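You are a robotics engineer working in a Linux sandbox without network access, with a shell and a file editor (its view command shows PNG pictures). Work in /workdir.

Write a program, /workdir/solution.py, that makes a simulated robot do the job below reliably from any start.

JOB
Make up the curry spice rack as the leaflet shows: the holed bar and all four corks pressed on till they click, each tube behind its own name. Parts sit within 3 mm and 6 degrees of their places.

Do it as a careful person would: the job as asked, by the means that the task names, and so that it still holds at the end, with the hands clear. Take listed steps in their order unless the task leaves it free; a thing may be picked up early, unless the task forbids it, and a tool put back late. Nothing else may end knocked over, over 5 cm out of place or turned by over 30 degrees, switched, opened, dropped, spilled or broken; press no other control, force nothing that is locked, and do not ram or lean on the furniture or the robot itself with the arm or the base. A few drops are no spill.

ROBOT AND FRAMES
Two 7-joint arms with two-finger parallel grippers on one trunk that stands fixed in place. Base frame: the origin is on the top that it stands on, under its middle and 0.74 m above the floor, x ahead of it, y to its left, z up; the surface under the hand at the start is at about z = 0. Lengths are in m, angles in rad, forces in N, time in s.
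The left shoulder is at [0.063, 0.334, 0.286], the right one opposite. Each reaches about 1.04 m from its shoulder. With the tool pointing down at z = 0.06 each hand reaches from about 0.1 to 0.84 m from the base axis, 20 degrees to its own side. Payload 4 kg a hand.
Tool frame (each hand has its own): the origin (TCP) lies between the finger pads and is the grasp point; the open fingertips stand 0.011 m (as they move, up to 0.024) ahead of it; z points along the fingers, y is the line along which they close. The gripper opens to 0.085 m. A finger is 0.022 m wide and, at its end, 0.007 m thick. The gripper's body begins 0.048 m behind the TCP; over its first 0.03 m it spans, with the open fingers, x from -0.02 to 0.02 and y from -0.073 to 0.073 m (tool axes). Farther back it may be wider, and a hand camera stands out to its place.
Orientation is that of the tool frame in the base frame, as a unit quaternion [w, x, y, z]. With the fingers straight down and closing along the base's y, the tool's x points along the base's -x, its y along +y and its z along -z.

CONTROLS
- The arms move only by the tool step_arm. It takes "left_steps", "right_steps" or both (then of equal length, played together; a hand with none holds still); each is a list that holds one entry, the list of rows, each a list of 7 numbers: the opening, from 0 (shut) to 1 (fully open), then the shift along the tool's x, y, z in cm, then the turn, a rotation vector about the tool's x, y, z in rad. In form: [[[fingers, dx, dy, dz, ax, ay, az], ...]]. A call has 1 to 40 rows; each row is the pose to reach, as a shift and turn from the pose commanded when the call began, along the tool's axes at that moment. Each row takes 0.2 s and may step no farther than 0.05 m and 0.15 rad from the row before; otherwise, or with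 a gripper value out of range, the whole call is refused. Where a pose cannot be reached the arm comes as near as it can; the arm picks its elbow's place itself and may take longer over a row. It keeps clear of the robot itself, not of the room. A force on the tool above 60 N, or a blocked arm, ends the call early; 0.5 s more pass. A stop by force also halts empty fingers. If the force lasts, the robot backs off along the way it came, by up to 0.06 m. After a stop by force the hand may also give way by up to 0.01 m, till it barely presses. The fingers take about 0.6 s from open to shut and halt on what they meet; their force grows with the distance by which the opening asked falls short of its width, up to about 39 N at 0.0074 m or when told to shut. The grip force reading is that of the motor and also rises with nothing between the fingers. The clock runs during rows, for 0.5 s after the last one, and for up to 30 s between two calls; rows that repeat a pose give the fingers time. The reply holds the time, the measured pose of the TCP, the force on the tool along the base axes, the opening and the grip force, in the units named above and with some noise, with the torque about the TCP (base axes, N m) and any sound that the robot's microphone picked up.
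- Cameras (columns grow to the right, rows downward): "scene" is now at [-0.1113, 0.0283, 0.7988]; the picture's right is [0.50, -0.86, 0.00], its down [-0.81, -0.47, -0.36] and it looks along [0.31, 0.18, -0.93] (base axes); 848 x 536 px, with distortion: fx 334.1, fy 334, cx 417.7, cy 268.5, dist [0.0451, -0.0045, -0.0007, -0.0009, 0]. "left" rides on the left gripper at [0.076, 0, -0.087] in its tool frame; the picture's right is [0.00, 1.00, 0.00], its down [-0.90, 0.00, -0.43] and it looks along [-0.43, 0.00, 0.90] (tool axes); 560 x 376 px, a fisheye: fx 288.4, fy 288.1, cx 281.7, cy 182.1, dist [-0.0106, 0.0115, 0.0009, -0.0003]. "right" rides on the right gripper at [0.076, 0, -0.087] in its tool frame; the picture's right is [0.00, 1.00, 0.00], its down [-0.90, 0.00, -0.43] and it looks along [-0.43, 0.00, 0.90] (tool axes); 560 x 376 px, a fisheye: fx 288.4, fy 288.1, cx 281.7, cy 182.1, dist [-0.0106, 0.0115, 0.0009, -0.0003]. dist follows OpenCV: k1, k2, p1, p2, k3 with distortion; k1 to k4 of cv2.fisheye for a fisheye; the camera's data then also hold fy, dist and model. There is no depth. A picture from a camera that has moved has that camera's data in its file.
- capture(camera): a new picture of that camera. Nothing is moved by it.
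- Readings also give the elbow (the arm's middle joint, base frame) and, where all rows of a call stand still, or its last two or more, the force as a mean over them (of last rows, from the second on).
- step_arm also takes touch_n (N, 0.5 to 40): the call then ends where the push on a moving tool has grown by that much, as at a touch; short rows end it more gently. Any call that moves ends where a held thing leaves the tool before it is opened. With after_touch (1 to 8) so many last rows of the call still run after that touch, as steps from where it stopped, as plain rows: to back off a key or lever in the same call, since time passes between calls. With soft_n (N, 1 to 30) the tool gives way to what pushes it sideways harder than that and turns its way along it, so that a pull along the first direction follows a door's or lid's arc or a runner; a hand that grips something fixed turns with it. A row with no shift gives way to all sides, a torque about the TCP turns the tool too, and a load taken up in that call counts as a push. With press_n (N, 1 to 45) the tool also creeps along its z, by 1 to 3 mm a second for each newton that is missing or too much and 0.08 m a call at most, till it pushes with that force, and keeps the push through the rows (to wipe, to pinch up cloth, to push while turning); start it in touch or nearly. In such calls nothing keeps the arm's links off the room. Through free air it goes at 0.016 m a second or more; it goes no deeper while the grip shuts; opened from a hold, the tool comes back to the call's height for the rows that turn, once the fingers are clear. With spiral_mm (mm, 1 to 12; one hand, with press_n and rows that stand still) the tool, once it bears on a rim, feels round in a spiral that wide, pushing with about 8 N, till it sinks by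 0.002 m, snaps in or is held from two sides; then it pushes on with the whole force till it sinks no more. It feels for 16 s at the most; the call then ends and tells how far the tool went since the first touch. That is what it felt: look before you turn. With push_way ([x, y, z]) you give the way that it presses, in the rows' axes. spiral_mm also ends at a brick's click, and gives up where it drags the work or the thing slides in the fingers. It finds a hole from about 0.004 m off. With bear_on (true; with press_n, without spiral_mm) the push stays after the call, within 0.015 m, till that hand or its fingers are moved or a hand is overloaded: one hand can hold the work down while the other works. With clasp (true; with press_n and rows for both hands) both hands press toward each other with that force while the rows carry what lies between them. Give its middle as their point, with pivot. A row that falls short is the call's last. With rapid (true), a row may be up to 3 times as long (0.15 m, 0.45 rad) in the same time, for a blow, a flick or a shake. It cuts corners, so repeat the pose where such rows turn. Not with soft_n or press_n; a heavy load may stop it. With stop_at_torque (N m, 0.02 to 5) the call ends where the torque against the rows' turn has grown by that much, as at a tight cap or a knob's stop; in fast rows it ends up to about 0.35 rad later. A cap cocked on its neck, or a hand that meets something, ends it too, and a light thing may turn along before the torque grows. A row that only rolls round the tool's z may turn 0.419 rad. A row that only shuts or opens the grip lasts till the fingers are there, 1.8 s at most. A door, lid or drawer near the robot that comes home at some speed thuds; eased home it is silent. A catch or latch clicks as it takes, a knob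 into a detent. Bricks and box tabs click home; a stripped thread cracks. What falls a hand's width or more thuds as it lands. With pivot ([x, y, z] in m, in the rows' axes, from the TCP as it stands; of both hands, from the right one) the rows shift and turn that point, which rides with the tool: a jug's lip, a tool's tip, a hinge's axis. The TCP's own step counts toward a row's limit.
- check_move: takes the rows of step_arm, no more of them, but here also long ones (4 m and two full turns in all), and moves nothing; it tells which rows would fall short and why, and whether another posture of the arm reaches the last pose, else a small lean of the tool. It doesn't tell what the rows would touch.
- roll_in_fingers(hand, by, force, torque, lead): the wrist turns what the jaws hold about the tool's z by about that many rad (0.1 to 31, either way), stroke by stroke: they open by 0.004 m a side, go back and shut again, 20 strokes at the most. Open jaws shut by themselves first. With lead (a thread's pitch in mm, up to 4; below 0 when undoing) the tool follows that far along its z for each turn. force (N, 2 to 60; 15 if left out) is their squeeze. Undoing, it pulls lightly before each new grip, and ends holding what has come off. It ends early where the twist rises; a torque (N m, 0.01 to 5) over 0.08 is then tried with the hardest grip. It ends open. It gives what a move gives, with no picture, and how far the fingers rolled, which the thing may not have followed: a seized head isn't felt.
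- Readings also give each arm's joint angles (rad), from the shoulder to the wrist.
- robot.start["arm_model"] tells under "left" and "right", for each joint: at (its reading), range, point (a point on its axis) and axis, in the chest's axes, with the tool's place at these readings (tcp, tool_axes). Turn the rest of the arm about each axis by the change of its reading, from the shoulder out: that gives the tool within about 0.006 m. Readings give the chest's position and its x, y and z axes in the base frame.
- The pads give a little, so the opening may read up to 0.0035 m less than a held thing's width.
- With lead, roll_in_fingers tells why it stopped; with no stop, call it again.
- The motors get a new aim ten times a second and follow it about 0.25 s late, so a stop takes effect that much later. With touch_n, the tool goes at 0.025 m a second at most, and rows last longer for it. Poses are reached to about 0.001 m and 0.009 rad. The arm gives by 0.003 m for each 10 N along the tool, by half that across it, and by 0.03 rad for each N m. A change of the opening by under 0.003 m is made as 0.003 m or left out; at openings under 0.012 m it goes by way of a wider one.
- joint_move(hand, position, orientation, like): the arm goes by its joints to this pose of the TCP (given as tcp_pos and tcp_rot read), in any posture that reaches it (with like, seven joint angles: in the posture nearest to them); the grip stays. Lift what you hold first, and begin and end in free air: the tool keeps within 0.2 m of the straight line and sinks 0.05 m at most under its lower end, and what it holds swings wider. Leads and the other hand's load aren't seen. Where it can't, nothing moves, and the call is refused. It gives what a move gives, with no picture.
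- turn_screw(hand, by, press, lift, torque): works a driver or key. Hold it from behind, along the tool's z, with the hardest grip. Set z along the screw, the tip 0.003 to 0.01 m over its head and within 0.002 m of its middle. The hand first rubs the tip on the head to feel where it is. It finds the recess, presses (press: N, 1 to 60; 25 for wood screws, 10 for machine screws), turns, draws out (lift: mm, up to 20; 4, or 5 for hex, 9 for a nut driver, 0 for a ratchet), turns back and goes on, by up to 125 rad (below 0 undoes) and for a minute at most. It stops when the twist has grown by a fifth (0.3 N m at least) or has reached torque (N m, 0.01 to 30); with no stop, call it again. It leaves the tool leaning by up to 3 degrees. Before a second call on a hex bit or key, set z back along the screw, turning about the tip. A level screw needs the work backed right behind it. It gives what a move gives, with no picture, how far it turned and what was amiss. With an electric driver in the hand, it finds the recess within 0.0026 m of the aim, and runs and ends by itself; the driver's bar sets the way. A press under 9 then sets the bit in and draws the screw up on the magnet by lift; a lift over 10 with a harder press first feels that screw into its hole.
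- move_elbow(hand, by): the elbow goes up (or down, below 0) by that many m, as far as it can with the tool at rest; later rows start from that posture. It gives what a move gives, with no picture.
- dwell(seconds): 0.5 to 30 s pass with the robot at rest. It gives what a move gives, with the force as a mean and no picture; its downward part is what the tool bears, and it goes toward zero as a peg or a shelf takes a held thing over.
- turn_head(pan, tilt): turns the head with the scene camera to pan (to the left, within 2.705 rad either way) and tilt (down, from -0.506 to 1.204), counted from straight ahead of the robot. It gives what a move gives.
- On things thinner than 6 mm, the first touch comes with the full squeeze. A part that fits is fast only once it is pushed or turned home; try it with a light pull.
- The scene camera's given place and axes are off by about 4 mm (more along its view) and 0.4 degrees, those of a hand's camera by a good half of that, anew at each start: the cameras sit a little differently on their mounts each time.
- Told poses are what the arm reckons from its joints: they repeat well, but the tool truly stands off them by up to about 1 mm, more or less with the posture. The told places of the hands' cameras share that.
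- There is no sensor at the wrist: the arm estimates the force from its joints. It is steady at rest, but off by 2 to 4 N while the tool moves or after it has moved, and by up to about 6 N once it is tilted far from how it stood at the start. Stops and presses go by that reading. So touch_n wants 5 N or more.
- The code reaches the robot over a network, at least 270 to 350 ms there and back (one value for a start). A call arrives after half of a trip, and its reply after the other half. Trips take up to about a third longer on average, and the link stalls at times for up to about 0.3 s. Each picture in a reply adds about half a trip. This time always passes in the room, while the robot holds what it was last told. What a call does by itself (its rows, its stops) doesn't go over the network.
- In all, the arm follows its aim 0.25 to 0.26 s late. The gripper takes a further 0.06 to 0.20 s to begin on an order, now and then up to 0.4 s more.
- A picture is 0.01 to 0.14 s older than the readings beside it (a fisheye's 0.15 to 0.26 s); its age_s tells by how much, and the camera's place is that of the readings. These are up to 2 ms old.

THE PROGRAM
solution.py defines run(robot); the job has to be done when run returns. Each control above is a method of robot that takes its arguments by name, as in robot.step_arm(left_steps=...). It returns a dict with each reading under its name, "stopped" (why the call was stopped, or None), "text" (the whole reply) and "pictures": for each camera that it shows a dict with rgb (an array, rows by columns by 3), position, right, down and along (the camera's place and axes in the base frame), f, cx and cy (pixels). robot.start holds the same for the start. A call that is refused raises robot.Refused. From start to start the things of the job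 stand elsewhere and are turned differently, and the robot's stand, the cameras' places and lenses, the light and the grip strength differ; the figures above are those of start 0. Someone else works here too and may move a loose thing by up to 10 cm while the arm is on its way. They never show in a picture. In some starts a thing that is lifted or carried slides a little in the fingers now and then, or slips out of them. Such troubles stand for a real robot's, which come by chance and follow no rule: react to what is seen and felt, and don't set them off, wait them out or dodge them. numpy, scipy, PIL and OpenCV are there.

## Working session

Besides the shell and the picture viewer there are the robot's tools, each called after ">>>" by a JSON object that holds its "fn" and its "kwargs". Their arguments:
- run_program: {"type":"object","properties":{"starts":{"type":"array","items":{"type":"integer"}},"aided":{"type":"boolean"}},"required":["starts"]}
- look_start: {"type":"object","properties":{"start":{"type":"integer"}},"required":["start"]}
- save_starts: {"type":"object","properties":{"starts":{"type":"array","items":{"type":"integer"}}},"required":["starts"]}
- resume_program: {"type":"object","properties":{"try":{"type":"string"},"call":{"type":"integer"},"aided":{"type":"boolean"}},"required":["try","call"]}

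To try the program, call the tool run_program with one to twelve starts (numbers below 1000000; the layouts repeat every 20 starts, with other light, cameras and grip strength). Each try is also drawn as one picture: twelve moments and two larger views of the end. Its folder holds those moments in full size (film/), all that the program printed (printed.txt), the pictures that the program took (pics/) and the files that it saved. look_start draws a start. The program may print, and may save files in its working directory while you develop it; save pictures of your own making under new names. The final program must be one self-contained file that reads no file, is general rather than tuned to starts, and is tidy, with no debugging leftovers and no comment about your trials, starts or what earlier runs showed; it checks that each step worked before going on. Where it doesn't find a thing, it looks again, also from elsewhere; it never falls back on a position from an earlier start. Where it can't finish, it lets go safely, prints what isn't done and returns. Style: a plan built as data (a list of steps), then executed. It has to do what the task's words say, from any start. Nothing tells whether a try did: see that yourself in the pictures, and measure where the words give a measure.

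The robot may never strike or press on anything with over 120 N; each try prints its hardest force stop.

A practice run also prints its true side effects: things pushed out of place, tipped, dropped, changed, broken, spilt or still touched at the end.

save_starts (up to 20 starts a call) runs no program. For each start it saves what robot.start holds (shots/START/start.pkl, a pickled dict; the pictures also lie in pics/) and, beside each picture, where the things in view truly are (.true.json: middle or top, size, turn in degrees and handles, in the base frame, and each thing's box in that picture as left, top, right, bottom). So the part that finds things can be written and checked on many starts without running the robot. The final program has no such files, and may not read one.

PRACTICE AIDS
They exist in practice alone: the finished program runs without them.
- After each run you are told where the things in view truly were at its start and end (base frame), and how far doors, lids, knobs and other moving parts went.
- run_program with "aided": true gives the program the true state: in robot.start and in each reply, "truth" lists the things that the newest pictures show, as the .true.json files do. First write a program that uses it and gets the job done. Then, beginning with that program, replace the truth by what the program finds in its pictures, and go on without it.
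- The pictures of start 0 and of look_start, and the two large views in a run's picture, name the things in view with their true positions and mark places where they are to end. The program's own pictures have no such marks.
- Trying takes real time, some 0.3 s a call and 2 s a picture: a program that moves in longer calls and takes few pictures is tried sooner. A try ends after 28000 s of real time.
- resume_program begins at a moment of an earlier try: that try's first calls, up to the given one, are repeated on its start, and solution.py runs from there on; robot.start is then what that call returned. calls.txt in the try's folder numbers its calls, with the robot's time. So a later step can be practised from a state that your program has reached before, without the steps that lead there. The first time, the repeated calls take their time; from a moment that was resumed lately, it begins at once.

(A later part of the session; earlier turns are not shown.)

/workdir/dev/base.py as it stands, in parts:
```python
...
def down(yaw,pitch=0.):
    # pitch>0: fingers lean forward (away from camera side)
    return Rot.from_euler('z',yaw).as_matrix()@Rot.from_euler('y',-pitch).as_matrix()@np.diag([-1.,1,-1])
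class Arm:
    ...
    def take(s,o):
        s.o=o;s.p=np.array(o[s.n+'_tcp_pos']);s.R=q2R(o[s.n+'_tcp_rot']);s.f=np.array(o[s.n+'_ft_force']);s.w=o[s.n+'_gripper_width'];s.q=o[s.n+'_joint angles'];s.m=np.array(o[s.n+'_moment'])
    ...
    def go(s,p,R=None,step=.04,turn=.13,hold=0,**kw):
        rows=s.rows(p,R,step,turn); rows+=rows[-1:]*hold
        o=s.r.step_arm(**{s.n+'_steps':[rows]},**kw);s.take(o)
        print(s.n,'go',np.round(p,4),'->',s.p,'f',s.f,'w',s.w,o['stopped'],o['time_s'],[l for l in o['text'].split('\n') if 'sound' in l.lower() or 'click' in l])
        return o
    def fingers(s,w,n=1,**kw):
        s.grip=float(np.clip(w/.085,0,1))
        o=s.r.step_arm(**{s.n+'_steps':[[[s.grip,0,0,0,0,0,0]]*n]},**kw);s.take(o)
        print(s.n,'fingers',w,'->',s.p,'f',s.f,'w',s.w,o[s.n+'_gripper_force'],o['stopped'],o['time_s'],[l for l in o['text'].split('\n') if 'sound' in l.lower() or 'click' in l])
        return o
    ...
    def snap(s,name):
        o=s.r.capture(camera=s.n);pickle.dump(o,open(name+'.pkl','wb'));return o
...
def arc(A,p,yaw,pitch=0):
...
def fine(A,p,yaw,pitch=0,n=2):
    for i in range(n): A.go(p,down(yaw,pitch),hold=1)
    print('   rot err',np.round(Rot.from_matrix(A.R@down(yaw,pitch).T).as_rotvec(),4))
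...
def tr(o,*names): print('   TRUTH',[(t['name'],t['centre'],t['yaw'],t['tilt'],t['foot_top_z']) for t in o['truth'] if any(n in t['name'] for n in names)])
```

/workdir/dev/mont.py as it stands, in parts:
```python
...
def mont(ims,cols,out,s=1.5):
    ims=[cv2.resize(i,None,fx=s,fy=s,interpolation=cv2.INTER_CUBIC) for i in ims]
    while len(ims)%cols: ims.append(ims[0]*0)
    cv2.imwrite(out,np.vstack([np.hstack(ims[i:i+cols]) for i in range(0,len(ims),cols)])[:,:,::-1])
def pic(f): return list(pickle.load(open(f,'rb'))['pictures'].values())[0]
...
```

```bash
cd /workdir/runs/004_start2 && grep -v TRUTH printed.txt | head -52| cut -c1-420 | sed 's/ w 0.085. None//; s/\[\]$//'; python3 - <<'E'
import sys; sys.path.append('/workdir/dev')
from mont import *
ims=[pic(f'{i}.pkl')['rgb'][::-1,::-1] for i in 'stand0 stand1 rack0 rack1 bar1 held0 held1 done'.split()]
mont([cv2.resize(pic('scene.pkl')['rgb'],(560,376),interpolation=cv2.INTER_AREA)]+ims,3,'/tmp/a.png',1)
E
```

```text
left go [0.5059 0.399  0.4   ] -> [0.5057 0.3987 0.4003] f [-0.2 -2.4 -1.5] 1.7 
jm left [0.12, 0.65, 0.4] -> [0.12   0.6494 0.4   ] [-1.39  0.03  0.    1.53  0.    1.58  0.01] [-1.152, 0.023, 0.246, 1.538, -0.005, 1.587, 0.012] 10.4
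right go [ 0.4957 -0.0915  0.4   ] -> [ 0.4955 -0.0914  0.4008] f [ 2.  -0.1  0.4] 12.4 
jm right [0.12, -0.65, 0.4] -> [ 0.1202 -0.6498  0.4   ] [-1.39  0.03  0.    1.53  0.    1.58  0.01] [-1.168, 0.021, 0.229, 1.539, -0.005, 1.583, 0.019] 20.4
arc left [0.3  0.05 0.33] -> [0.2956 0.0496 0.3271] -0.008 [ 0.86  0.15  0.    1.63  0.    1.37 -0.86] [0.253, 0.209, -0.759, 1.62, 0.152, 1.374, -1.026] None 28.1
arc left [0.25 0.   0.2 ] -> [ 0.2502 -0.      0.1994] -0.0029 [ 1.05  0.3   0.    1.88  0.    0.96 -1.05] [0.305, 0.667, -0.759, 1.616, 0.021, 1.299, -1.018] None 30.0
arc left [0.12 0.   0.33] -> [1.193e-01 1.000e-04 3.302e-01] 0.0042 [1.39 0.07 0.   1.72 0.   1.36 0.62] [0.269, 0.375, -1.518, 1.695, 0.384, 1.429, 0.175] None 34.7
arc left [0.307 0.115 0.33 ] -> [0.307  0.1151 0.3304] 0.0 [ 0.72  0.05  0.    1.74  0.    1.36 -0.72] [-0.178, 0.124, -0.986, 1.712, 0.103, 1.363, -0.826] None 39.4
arc left [0.307 0.115 0.11 ] -> [0.307  0.1161 0.1096] -0.004 [ 0.72  0.37  0.    2.18  0.    0.6  -0.72] [0.138, 0.49, -0.768, 2.157, 0.541, 0.695, -1.272] None 41.5
left go [0.307 0.115 0.11 ] -> [0.3082 0.1154 0.1095] f [ 0.6 -3.  -1.5] 42.8 
   rot err [ 0.004 -0.004  0.006]
arc left [0.307 0.135 0.13 ] -> [0.3073 0.1351 0.1306] -0.0071 [0.67 0.3  0.   2.19 0.   0.66 0.9 ] [-0.215, 0.656, -1.269, 2.162, 0.806, 0.929, 0.04] None 47.0
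left go [0.307 0.135 0.13 ] -> [0.3063 0.135  0.1303] f [ 1.5 -2.7 -1.3] 48.2 
   rot err [0.0014 0.0014 0.0057]
arc left [0.307 0.115 0.11 ] -> [0.3074 0.1147 0.1097] -0.002 [0.72 0.37 0.   2.18 0.   0.6  2.43] [-0.155, 0.99, -1.504, 2.145, 1.093, 1.223, 1.258] None 52.3
left go [0.307 0.115 0.11 ] -> [0.3067 0.1151 0.1098] f [ 1.1 -1.5 -0.4] 53.6 
   rot err [-0.004 -0.002  0.002]
arc left [0.307 0.115 0.2  ] -> [0.3068 0.1149 0.2007] 0.002 [0.72 0.18 0.   2.04 0.   0.92 2.43] [-0.251, 0.869, -1.709, 2.011, 0.881, 1.384, 1.395] None 55.6
left go [0.307 0.115 0.2  ] -> [0.3069 0.1149 0.1996] f [-1.9  0.6 -0.4] 57.0 
   rot err [ 0.004 -0.002  0.002]
arc left [0.257 0.115 0.15 ] -> [0.257  0.1154 0.1503] -0.002 [ 0.83  0.21  0.    2.22  0.    0.71 -0.83] [0.168, 0.305, -0.803, 2.203, 0.326, 0.75, -1.187] None 63.6
left go [0.257 0.115 0.15 ] -> [0.2571 0.1157 0.1502] f [ 0.5 -1.6 -0.1] 64.9 
   rot err [ 0.002  0.008 -0.004]
arc left [0.37  0.369 0.15 ] -> [0.3695 0.3687 0.1496] -0.0016 [-0.13  0.25  0.    2.17  0.    0.73 -0.07] [-0.702, 0.332, -0.71, 2.147, 0.309, 0.763, -0.398] None 68.0
left go [0.37  0.369 0.15 ] -> [0.3702 0.3686 0.1498] f [-0.8 -2.2 -1.2] 69.3 
   rot err [ 0.002   0.0002 -0.0016]
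left go [0.37  0.369 0.06 ] -> [0.37   0.3688 0.0597] f [ 0.3 -3.9  1.8] w 0.0643 None 71.5 
left go [0.37  0.369 0.06 ] -> [0.37   0.37   0.0601] f [ 0.4 -4.   1.2] w 0.0643 None 72.8 
left go [0.37  0.369 0.06 ] -> [0.3708 0.3685 0.0602] f [ 0.  -3.2  0.2] w 0.0643 None 74.1 
   rot err [0.0038 0.0024 0.0004]
{'stopped': None, 'text': 'left hand would fall short: row 2 (row 2: joint 4 at its end (1 is at the shoulder); short by 0.119 m and 0.0 rad; no clear posture reaches the last pose from here; it does with the tool turned by [-0.436, 0.297, 0.0] rad about the base axes)', 'left hand would fall short': 'row 2 (row 2: joint 4 at its end (1 is at the shoulder); short by 0.119 m and 0.0 rad; no clear posture reaches the l
left go [0.37   0.369  0.0245] -> [0.369  0.3688 0.0246] f [ 0.  -0.4  1.3] w 0.0643 None 76.9 
left fingers 0 -> [0.3693 0.369  0.0248] f [-0.3 -0.5  2.4] w 0.0439 31.7 None 78.9 
   TEXT ["left joints allow a turn about the tool's z of: [4.538, -4.189]"] ['stopped', 'text', "left joints allow a turn about the tool's z of", 'truth', 'pictures']
left go [0.37  0.369 0.125] -> [0.3709 0.3685 0.1247] f [-1.4  0.1 -1.6] w 0.0439 None 81.2 
arc left [0.307 0.115 0.125] -> [0.3056 0.1149 0.1239] 0.0 [0.72 0.33 0.   2.16 0.   0.65 0.85] [-0.059, 0.588, -1.089, 2.138, 0.717, 0.846, 0.094] None 85.4
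left go [0.307 0.115 0.11 ] -> [0.3076 0.1159 0.1103] f [-0.1 -2.6  0.6] w 0.0439 None 86.7 
left go [0.307 0.115 0.11 ] -> [0.3068 0.1149 0.1102] f [-0.1 -3.   0.3] w 0.0439 None 88.1 
   rot err [ 0.0014 -0.0014 -0.0057]
left go [0.307 0.115 0.085] -> [0.3073 0.1145 0.096 ] f [ 0.4 -1.5  1.1] w 0.0439 stopped in row 10 (left hand): the force on the tool changed by as much as was asked; the commanded pose now lies on the row's line, as far along as the tool got 91.5 
   TEXT ["left joints allow a turn about the tool's z of: [3.491, -5.236]", "stopped in row 10 (left hand): the force on the tool changed by as much as was asked; the commanded pose now lies on the row's line, as far along as the tool got"] ['stopped', 'text', "left joints allow a turn about the tool's z of", 'stopped in row 10 (left hand)', 'truth', 'pictures']
left fingers 0 -> [0.3073 0.1144 0.0958] f [-0.5 -0.3 11.3] w 0.0439 31.7 None 94.6 
   TEXT ["left joints allow a turn about the tool's z of: [3.491, -5.236]"] ['stopped', 'text', "left joints allow a turn about the tool's z of", 'truth', 'pictures']
left fingers 0 -> [0.3071 0.1147 0.095 ] f [-1.8  1.9 20.1] w 0.0439 32.1 None 97.6 
   TEXT ["left joints allow a turn about the tool's z of: [3.491, -5.236]", 'heard: snap'] ['stopped', 'text', "left joints allow a turn about the tool's z of", 'heard', 'truth', 'pictures']
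left fingers 0 -> [0.3072 0.1138 0.0907] f [-3.7  2.  26.2] w 0.0439 32.1 None 100.6 
   TEXT ["left joints allow a turn about the tool's z of: [3.491, -5.236]"] ['stopped', 'text', "left joints allow a turn about the tool's z of", 'truth', 'pictures']
left fingers 0 -> [0.3072 0.1124 0.0678] f [-4.3 -0.9 25.4] w 0.0437 29.7 None 103.7 
   TEXT ["left joints allow a turn about the tool's z of: [3.491, -5.236]"] ['stopped', 'text', "left joints allow a turn about the tool's z of", 'truth', 'pictures']
left go [0.3072 0.1124 0.0698] -> [0.3072 0.1124 0.0675] f [-3.7 -1.6 19. ] w 0.0437 None 105.3 
left fingers 0.06 -> [0.3071 0.1125 0.0675] f [-0.3 -1.5  0.8] w 0.06 0.1 None 107.0 
left go [0.307 0.115 0.15 ] -> [0.3076 0.1167 0.143 ] f [-2.2 -2.6 -0.8] w 0.0604 None 108.7 
```

View /tmp/a.png

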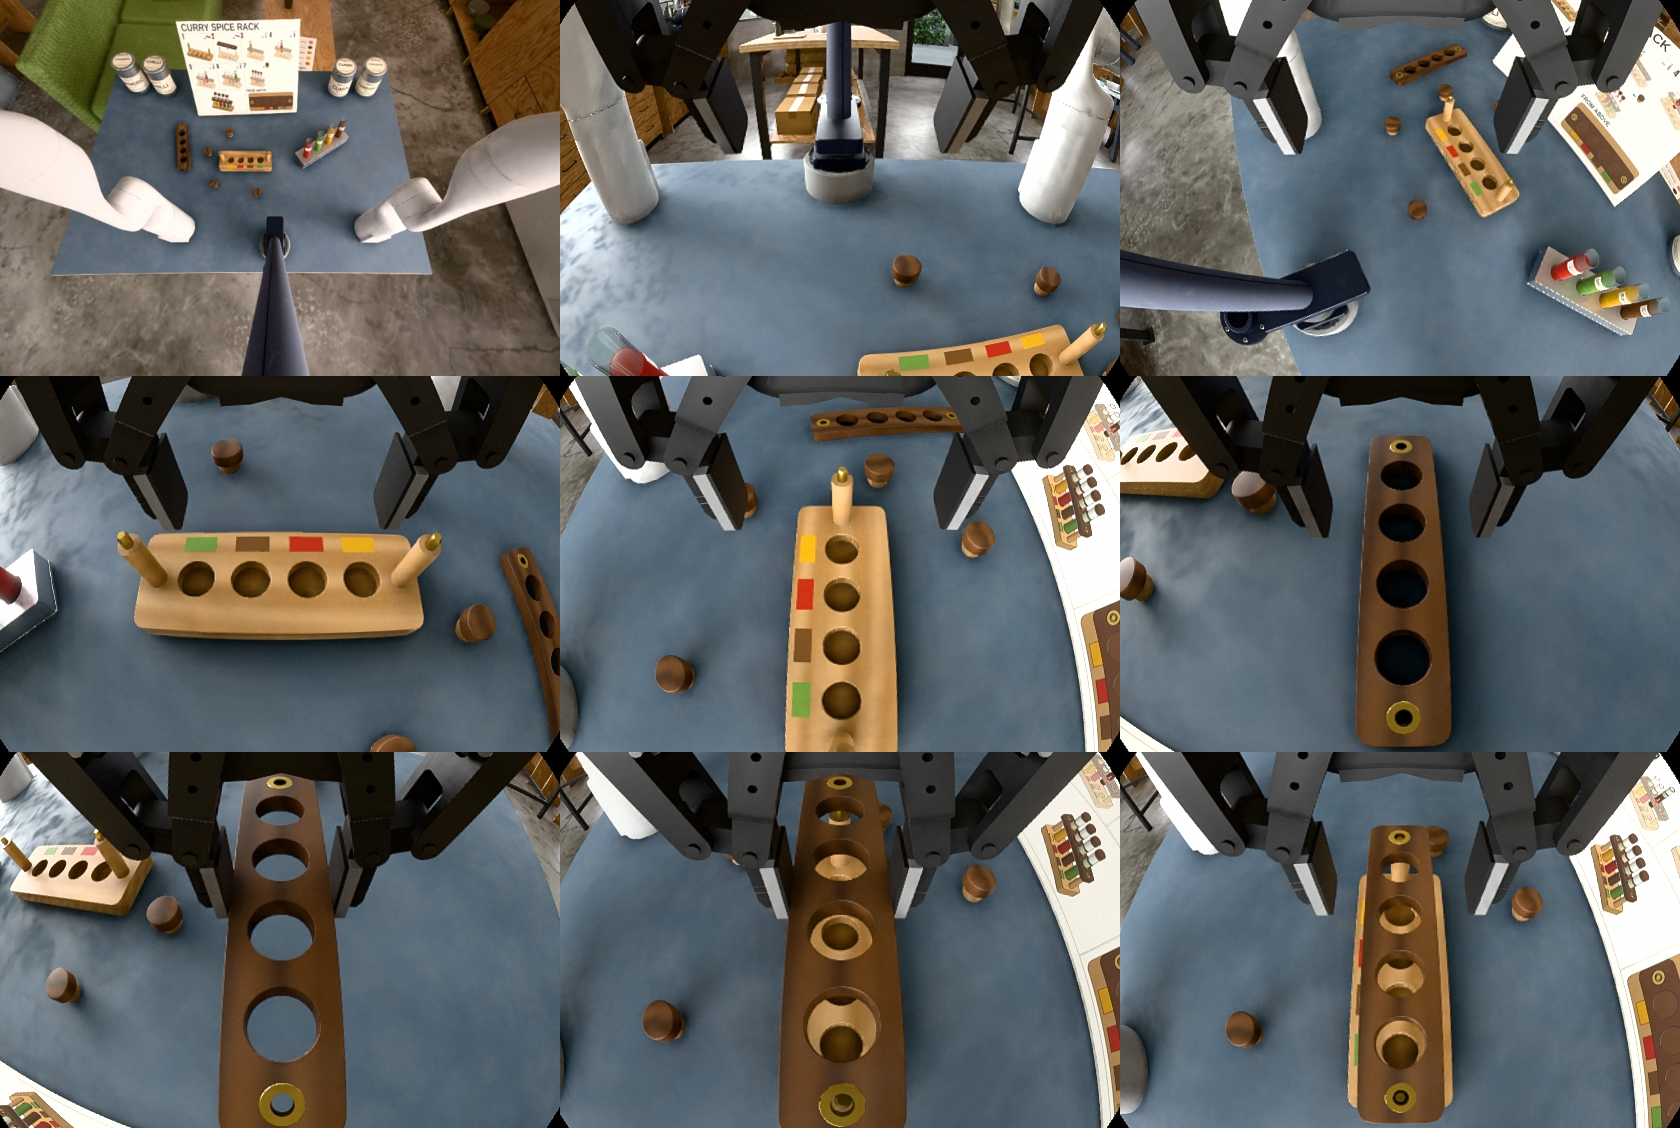

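```bash
cd /workdir && sed -i "s/\[l for l in o\['text'\].split('\\\\n') if 'sound' in l.lower() or 'click' in l\]/o.get('heard','')/; s/o\['stopped'\],o\['time_s'\]/(o['stopped'] or '')[:70],o['time_s']/" dev/base.py && cat dev/base.py > solution.py; cat >> solution.py <<'E'
def run(robot):
    L=Arm(robot,'left');R=Arm(robot,'right');pi=np.pi
    L.grip=.7
    c=L.p.copy();R0=L.R.copy()
    for d in [(0,0,0)]*2+[(0,0,.01),(0,0,-.01),(0,0,.01),(0,0,.002),(0,0,.002),(0,0,0),(.0002,0,0),(.0002,0,0),(.0005,0,0),(.0005,0,0),(.0005,0,0),(-.0005,0,0),(-.0005,0,0),(0,.0005,0),(0,.0005,0),(0,-.001,0),(0,-.001,0),(0,0,-.02),(0,0,.02)]:
        o=robot.step_arm(left_steps=[[[.7]+[v*100 for v in d]+[0,0,0]]*2]);L.take(o);c=c+R0@d
        print('T',d,np.round(R0.T@(L.p-c)*1000,1),o['left_tcp_rot'],L.f)
    arc(L,[.3,.4,.25],pi+.3)
    ty=np.radians(123);t=[.381,-.208]
    arc(R,t+[.22],ty);R.snap('t0');R.grip=.5
    fine(R,t+[.16],ty,n=1);R.snap('t1')
    R.go(t+[.118],down(ty),step=.01,hold=1);R.fingers(0);R.snap('t2')
    R.go(t+[.22],down(ty),step=.01,hold=1);tr(R.snap('t3'),'turmeric tube')
    y=pi/2;p=[.307,.114+.057]
    arc(R,p+[.22],y);fine(R,p+[.205],y,n=1);tr(R.snap('t4'),'turmeric tube')
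    R.go(p+[.115],down(y),step=.005,touch_n=7.);tr(R.snap('t5'),'turmeric tube','rack')
    R.fingers(.045);R.go(p+[.2],down(y),hold=1);tr(R.snap('t6'),'turmeric tube','rack')
    arc(R,[.35,-.35,.25],pi)
    k=[.343,.265];y=pi/2
    arc(L,k+[.11],y);L.snap('c0');L.grip=.55
    fine(L,k+[.06],y,n=1);L.snap('c1')
    L.go(k+[.037],down(y),step=.01,hold=1);L.fingers(0);L.snap('c2')
    L.go(k+[.18],down(y),step=.02,hold=1);tr(L.snap('c3'),'cork')
    arc(L,p+[.18],y);fine(L,p+[.168],y,n=1);tr(L.snap('c4'),'cork','turmeric tube')
    L.go(p+[.14],down(y),step=.002,touch_n=7.);tr(L.snap('c5'),'cork','turmeric tube')
    for f in(10,15,20):
        L.fingers(0,5,press_n=f)
    tr(L.snap(f'c6'),'cork','turmeric tube')
    L.fingers(.045);L.go(p+[.19],down(y),hold=1);tr(L.snap('c7'),'cork','turmeric tube')
    L.fingers(0.);fine(L,p+[.175],y,n=1);L.go(p+[.15],down(y),step=.003,touch_n=7.)
    for f in(25,35,45):
        L.fingers(0,5,press_n=f)
    L.go(p+[.2],down(y),hold=1);tr(L.snap('c8'),'cork','turmeric tube')
    arc(L,[.4,.08,.16],pi);L.fingers(.045);pickle.dump(L.o,open('Lpose.pkl','wb'))
    arc(R,[.4,-.2,.3],pi/2,0);arc(R,[.4,-.12,.27],pi/2,.9);R.snap('g0')
    arc(L,[.4,.08,.16],pi/2);R.snap('g1')
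E
```

```text
(no output)
```

>>> {"fn": "resume_program", "kwargs": {"try": "004_start2", "call": 57, "aided": true}}

```text
start 2: the program ran to its end; ended at 231 s after 76 calls; force stops 0; side effects: none; picture: runs/005_start2/film.png
truly, at the start (base frame, m): spice rack middle [0.307, 0.115, 0.04], turned -90.0 degrees; turmeric tube middle [0.381, -0.208, 0.063], turned -57.0 degrees; chilli tube middle [0.325, -0.121, 0.063], turned -57.0 degrees; cumin tube middle [0.409, -0.252, 0.063], turned -57.0 degrees; cardamom tube middle [0.353, -0.165, 0.063], turned -57.0 degrees; holed bar middle [0.37, 0.369, 0.006], turned 11.0 degrees; cork stopper middle [0.18, 0.066, 0.013], turned 61.0 degrees; cork stopper middle [0.343, 0.265, 0.013], turned -104.0 degrees; cork stopper middle [0.213, 0.229, 0.013], turned -169.0 degrees; cork stopper middle [0.428, 0.186, 0.013], turned -40.0 degrees; chilli storage tin middle [0.654, 0.48, 0.06], turned -94.0 degrees; leaflet middle [0.622, 0.121, 0.133], turned -87.0 degrees; cumin storage tin middle [0.651, -0.28, 0.06], turned -96.0 degrees; filling block middle [0.367, -0.187, 0.015], turned -57.0 degrees; turmeric storage tin middle [0.663, 0.6, 0.06], turned -85.0 degrees; cardamom storage tin middle [0.652, -0.4, 0.06], turned -96.0 degrees
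truly, at the end (base frame, m): spice rack middle [0.307, 0.113, 0.04], turned -90.0 degrees; turmeric tube middle [0.307, 0.17, 0.07], turned -88.0 degrees; chilli tube middle [0.325, -0.121, 0.063], turned -57.0 degrees; cumin tube middle [0.409, -0.252, 0.063], turned -57.0 degrees; cardamom tube middle [0.353, -0.165, 0.063], turned -57.0 degrees; holed bar middle [0.307, 0.113, 0.076], turned -90.0 degrees; cork stopper middle [0.18, 0.066, 0.013], turned 61.0 degrees; cork stopper middle [0.307, 0.17, 0.127], turned -112.0 degrees; cork stopper middle [0.213, 0.229, 0.013], turned -169.0 degrees; cork stopper middle [0.428, 0.186, 0.013], turned -40.0 degrees; leaflet middle [0.622, 0.121, 0.133], turned -87.0 degrees; filling block middle [0.367, -0.187, 0.015], turned -57.0 degrees; cumin storage tin middle [0.651, -0.28, 0.06], turned -96.0 degrees; cardamom storage tin middle [0.652, -0.4, 0.06], turned -96.0 degrees
013], 61.0, 0, [0.0, 0.026]), ('cork stopper', [0.309, 0.17, 0.139], -104.0, 4, [0.125, 0.154]), ('cork stopper', [0.213, 0.229, 0.013], -169.0, 0, [0.0, 0.026]), ('cork stopper', [0.428, 0.186, 0.013], -40.0, 0, [0.0, 0.026])]
left fingers 0.045 -> [0.3093 0.1689 0.1637] f [-1.3 -2.  -1.6] w 0.0449 0.1  201.6 
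left go [0.307 0.171 0.19 ] -> [0.3055 0.1731 0.1819] f [ 0.  -3.8 -1.1] w 0.0449  202.8 
   TRUTH [('turmeric tube', [0.306, 0.169, 0.07], -91.0, 0, [0.012, 0.127]), ('cork stopper', [0.18, 0.066, 0.013], 61.0, 0, [0.0, 0.026]), ('cork stopper', [0.303, 0.167, 0.133], -104.0, 29, [0.112, 0.154]), ('cork stopper', [0.213, 0.229, 0.013], -169.0, 0, [0.0, 0.026]), ('cork stopper', [0.428, 0.186, 0.013], -40.0, 0, [0.0, 0.026])]
left fingers 0.0 -> [0.3055 0.173  0.1818] f [ 0.  -3.8 -1.1] w 0.0 25.7  204.9 
left go [0.307 0.171 0.175] -> [0.3067 0.1714 0.1755] f [-1.5 -2.8  0. ] w 0.0  206.3 
   rot err [0.     0.0057 0.    ]
left go [0.307 0.171 0.15 ] -> [0.307 0.171 0.173] f [-1.3 -2.7 -0.1] w 0.0 stopped in row 3 (left hand): the force on the tool changed by as much 207.8 
left fingers 0 -> [0.3089 0.1703 0.1705] f [ 0.4 -0.7 17.7] w 0.0 22.0  209.7 
left fingers 0 -> [0.3088 0.1691 0.1637] f [-2.  -0.4 21.5] w 0.0 21.6  211.6 snap
left fingers 0 -> [0.3093 0.1677 0.1632] f [-4.2  1.2 46.6] w 0.0 22.0  213.5 
left go [0.307 0.171 0.2  ] -> [0.3051 0.1747 0.1832] f [-2.  -2.5 -1. ] w 0.0  214.8 
   TRUTH [('turmeric tube', [0.307, 0.17, 0.07], -88.0, 0, [0.012, 0.127]), ('cork stopper', [0.18, 0.066, 0.013], 61.0, 0, [0.0, 0.026]), ('cork stopper', [0.307, 0.17, 0.127], -112.0, 0, [0.114, 0.14]), ('cork stopper', [0.213, 0.229, 0.013], -169.0, 0, [0.0, 0.026]), ('cork stopper', [0.428, 0.186, 0.013], -40.0, 0, [0.0, 0.026])]
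arc left [0.4  0.08 0.16] -> [0.3999 0.0793 0.1602] 0.004 [ 0.63  0.44  0.    1.82  0.    0.89 -0.63] [0.248, 0.504, -0.55, 1.794, 0.316, 0.934, -0.935]  218.9
left fingers 0.045 -> [0.3999 0.0796 0.1604] f [-0.9 -1.5 -1.5] w 0.0451 0.0  220.4 
arc right [ 0.4 -0.2  0.3] -> [ 0.3999 -0.1991  0.2987] -0.0057 [ 0.37  0.15  0.    1.72  0.    1.27 -1.94] [-0.052, 0.188, -0.503, 1.703, 0.098, 1.278, -2.047]  223.8
arc right [ 0.4  -0.12  0.27] -> [ 0.4003 -0.1203  0.2703] 0.0089 [ 0.55  0.26  0.    1.68  0.    1.2  -2.12] [-0.576, 0.368, -0.613, 2.054, -0.864, 0.995, -0.997]  226.1
arc left [0.4  0.08 0.16] -> [0.3998 0.0803 0.1603] -0.0057 [0.63 0.44 0.   1.82 0.   0.89 0.94] [0.0, 0.642, -0.977, 1.798, 0.618, 1.037, 0.361]  230.2
```

```bash
cd /workdir/runs/005_start2 && head -66 printed.txt | sed "s/('cork stopper', \[0.[0-9]*, 0.[0-9]*, 0.013\][^)]*),* *//g; s/: the force on the tool changed by as much//" | cut -c1-200; python3 - <<'E'
import sys; sys.path.append('/workdir/dev')
from mont import *
ims=[pic(f'{i}.pkl')['rgb'][::-1,::-1][:,90:470] for i in 't0 t1 t2 t3 t4 t6 c1 c3 c4 c5 c7 c8'.split()]
mont(ims,4,'/tmp/a.png',1.1)
mont([pic(f'{i}.pkl')['rgb'][::-1,::-1] for i in 'g0 g1'.split()],2,'/tmp/b.png',1)
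E
```

```text
T (0, 0, 0) [-0.   0.1  0. ] [-0.003, -0.707, 0.707, -0.001] [-2.2 -2.7 -0.8]
T (0, 0, 0) [-0.   0.1  0.1] [-0.003, -0.707, 0.707, -0.001] [-2.3 -2.6 -0.8]
T (0, 0, 0.01) [-0.3  0.4  0.4] [-0.003, -0.707, 0.707, -0.001] [-1.9 -3.4  0.2]
T (0, 0, -0.01) [0.1 0.1 0.1] [-0.003, -0.707, 0.707, -0.002] [ 0.3 -3.6  0.6]
T (0, 0, 0.01) [-0.5  0.4  0.3] [0.003, 0.707, -0.707, 0.001] [-1.  -2.1  1.3]
T (0, 0, 0.002) [-0.5  0.3  0.2] [0.003, 0.707, -0.707, 0.001] [-1.1 -2.   1.3]
T (0, 0, 0.002) [-0.4  0.3  0.1] [0.003, 0.707, -0.707, 0.001] [-1.3 -2.5  1.7]
T (0, 0, 0) [-0.5  0.2  0.1] [0.003, 0.707, -0.707, 0.001] [-1.3 -2.6  1.7]
T (0.0002, 0, 0) [0.4 0.1 0.2] [0.003, 0.707, -0.707, 0.001] [-1.7 -1.8  1.6]
T (0.0002, 0, 0) [0.2 0.1 0.2] [0.003, 0.707, -0.707, 0.001] [-1.8 -1.9  1.5]
T (0.0005, 0, 0) [-0.4  0.1  0.2] [0.003, 0.707, -0.707, 0.001] [-1.7 -1.9  1.6]
T (0.0005, 0, 0) [0.3 0.2 0. ] [0.003, 0.707, -0.707, 0.001] [-2.1 -2.2  1.3]
T (0.0005, 0, 0) [-0.2  0.2  0. ] [0.003, 0.707, -0.707, 0.001] [-2.1 -2.2  1.3]
T (-0.0005, 0, 0) [0.3 0.2 0. ] [0.003, 0.707, -0.707, 0.001] [-2.  -2.2  1.3]
T (-0.0005, 0, 0) [-0.3  0.3  0.2] [0.003, 0.707, -0.707, 0.001] [-2.2 -2.2  0.8]
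T (0, 0.0005, 0) [-0.2 -0.3  0.2] [0.003, 0.707, -0.707, 0.001] [-2.2 -2.1  0.8]
T (0, 0.0005, 0) [-0.3  0.3  0.3] [0.003, 0.707, -0.707, 0.001] [-1.6 -2.1  0.9]
T (0, -0.001, 0) [-0.3  0.2  0.3] [0.003, 0.707, -0.707, 0.001] [-1.5 -2.   0.8]
T (0, -0.001, 0) [-0.4  0.2  0.3] [0.003, 0.707, -0.707, 0.001] [-1.3 -1.7  0.8]
T (0, 0, -0.02) [0.  0.  0.3] [0.003, 0.707, -0.707, 0.001] [ 0.8 -3.1 -1.3]
T (0, 0, 0.02) [0.3 0.7 0.1] [0.003, 0.707, -0.707, 0.001] [-1.4 -3.1 -0.4]
arc left [0.3  0.4  0.25] -> [0.3007 0.3992 0.251 ] 0.0033 [-0.28 -0.07  0.    2.12  0.    1.09 -0.02] [-1.161, -0.072, -0.803, 2.098, -0.059, 1.094, 0.082]  140.5
arc right [ 0.381 -0.208  0.22 ] -> [ 0.3806 -0.2077  0.22  ] 0.0005 [ 0.36  0.19  0.    1.95  0.    1.   -1.36] [-0.065, 0.227, -0.513, 1.937, 0.133, 1.011, -1.503]  144.7
right go [ 0.381 -0.208  0.16 ] -> [ 0.3815 -0.2086  0.16  ] f [ 0.  -0.1 -1.5] w 0.042  146.8 
   rot err [-0.0027 -0.0008 -0.0023]
right go [ 0.381 -0.208  0.118] -> [ 0.3807 -0.207   0.1175] f [0.3 0.3 1.5] w 0.042  149.5 
right fingers 0 -> [ 0.3809 -0.2071  0.1176] f [1.4 0.2 1.2] w 0.0248 31.7  150.9 
right go [ 0.381 -0.208  0.22 ] -> [ 0.3813 -0.2078  0.2205] f [ 0.8 -0.5 -0.6] w 0.0248  154.8 
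   TRUTH [('turmeric tube', [0.382, -0.209, 0.165], -57.0, 1, [0.107, 0.223])]
arc right [0.307 0.171 0.22 ] -> [0.3057 0.1714 0.2189] 0.0014 [ 1.11  0.66  0.    1.2   0.    1.28 -2.68] [0.922, 0.696, -0.375, 1.187, 0.243, 1.307, -2.85]  158.7
right go [0.307 0.171 0.205] -> [0.3076 0.1709 0.2051] f [-0.1  0.   0.5] w 0.0248  160.0 
   rot err [ 0.0057 -0.0028  0.0028]
   TRUTH [('turmeric tube', [0.307, 0.169, 0.15], -90.0, 0, [0.092, 0.207])]
right go [0.307 0.171 0.115] -> [0.3062 0.1707 0.1247] f [1.2 0.1 0.7] w 0.0248 stopped in row 19 (right hand): the force on the tool changed by as mu 165.4 
   TRUTH [('spice rack', [0.306, 0.113, 0.04], -90.0, 0, [0.0, 0.08]), ('turmeric tube', [0.306, 0.169, 0.07], -90.0, 0, [0.012, 0.127])]
right fingers 0.045 -> [0.3062 0.1707 0.1246] f [1.4 0.  0.1] w 0.0449 0.1  167.4 
right go [0.307 0.171 0.2  ] -> [0.3076 0.1706 0.2005] f [ 0.2  1.6 -0.3] w 0.0449  168.9 
   TRUTH [('spice rack', [0.306, 0.113, 0.04], -90.0, 0, [0.0, 0.08]), ('turmeric tube', [0.306, 0.169, 0.07], -90.0, 0, [0.012, 0.127])]
arc right [ 0.35 -0.35  0.25] -> [ 0.3505 -0.3499  0.2507] 0.002 [-0.07  0.03  0.    2.03  0.    1.08  0.07] [-0.571, 0.047, -0.513, 2.014, 0.024, 1.084, 0.051]  173.9
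arc left [0.343 0.265 0.11 ] -> [0.3426 0.2649 0.1098] -0.0028 [0.23 0.3  0.   2.29 0.   0.55 1.35] [-0.518, 0.503, -0.986, 2.264, 0.672, 0.7, 0.623]  177.8
left go [0.343 0.265 0.06 ] -> [0.3424 0.2656 0.0601] f [ 1.  -1.5  1. ] w 0.0473  179.9 
   rot err [ 0.      0.0028 -0.0028]
left go [0.343 0.265 0.037] -> [0.3424 0.2646 0.0372] f [ 0.4 -1.7  0.5] w 0.0473  182.2 
left fingers 0 -> [0.3426 0.2646 0.0373] f [ 0.1 -1.8  1. ] w 0.0281 31.4  183.7 
left go [0.343 0.265 0.18 ] -> [0.3435 0.2647 0.18  ] f [ 1.1 -1.1 -0.9] w 0.0281  187.0 
   TRUTH [('cork stopper', [0.344, 0.265, 0.156], -105.0, 0, [0.143, 0.169]), ]
arc left [0.307 0.171 0.18 ] -> [0.3068 0.1713 0.1802] -0.0028 [0.57 0.15 0.   2.17 0.   0.83 1.  ] [-0.368, 0.361, -1.171, 2.136, 0.422, 0.908, 0.525]  189.0
left go [0.307 0.171 0.168] -> [0.3073 0.171  0.1673] f [ 0.1 -1.5 -2.2] w 0.0281  190.3 
   rot err [-0.     -0.0028  0.0057]
   TRUTH [('turmeric tube', [0.306, 0.169, 0.07], -90.0, 0, [0.012, 0.127]), ('cork stopper', [0.308, 0.171, 0.143], -104.0, 0, [0.13, 0.156]), ]
left go [0.307 0.171 0.14 ] -> [0.3078 0.171  0.1643] f [-0.4 -1.6 -1.2] w 0.0281 stopped in row 4 (left hand) 192.6 
   TRUTH [('turmeric tube', [0.306, 0.169, 0.07], -90.0, 0, [0.012, 0.127]), ('cork stopper', [0.308, 0.171, 0.14], -104.0, 0, [0.127, 0.153]), ]
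left fingers 0 -> [0.3086 0.1699 0.1637] f [-0.5 -1.2 10.2] w 0.0281 31.3  195.1 
left fingers 0 -> [0.3087 0.1696 0.1635] f [ 0.  -0.9 13.3] w 0.0281 32.0  196.9 
left fingers 0 -> [0.3089 0.1693 0.1628] f [-0.5  0.  18.7] w 0.0281 31.8  198.8 
   TRUTH [('turmeric tube', [0.307, 0.169, 0.069], -91.0, 1, [0.012, 0.127]), ('cork stopper', [0.309, 0.17, 0.139], -104.0, 4, [0.125, 0.154]), ]
left fingers 0.045 -> [0.3093 0.1689 0.1637] f [-1.3 -2.  -1.6] w 0.0449 0.1  201.6 
left go [0.307 0.171 0.19 ] -> [0.3055 0.1731 0.1819] f [ 0.  -3.8 -1.1] w 0.0449  202.8 
   TRUTH [('turmeric tube', [0.306, 0.169, 0.07], -91.0, 0, [0.012, 0.127]), ('cork stopper', [0.303, 0.167, 0.133], -104.0, 29, [0.112, 0.154]), ]
left fingers 0.0 -> [0.3055 0.173  0.1818] f [ 0.  -3.8 -1.1] w 0.0 25.7  204.9 
left go [0.307 0.171 0.175] -> [0.3067 0.1714 0.1755] f [-1.5 -2.8  0. ] w 0.0  206.3 
   rot err [0.     0.0057 0.    ]
left go [0.307 0.171 0.15 ] -> [0.307 0.171 0.173] f [-1.3 -2.7 -0.1] w 0.0 stopped in row 3 (left hand) 207.8 
left fingers 0 -> [0.3089 0.1703 0.1705] f [ 0.4 -0.7 17.7] w 0.0 22.0  209.7 
left fingers 0 -> [0.3088 0.1691 0.1637] f [-2.  -0.4 21.5] w 0.0 21.6  211.6 snap
left fingers 0 -> [0.3093 0.1677 0.1632] f [-4.2  1.2 46.6] w 0.0 22.0  213.5 
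```

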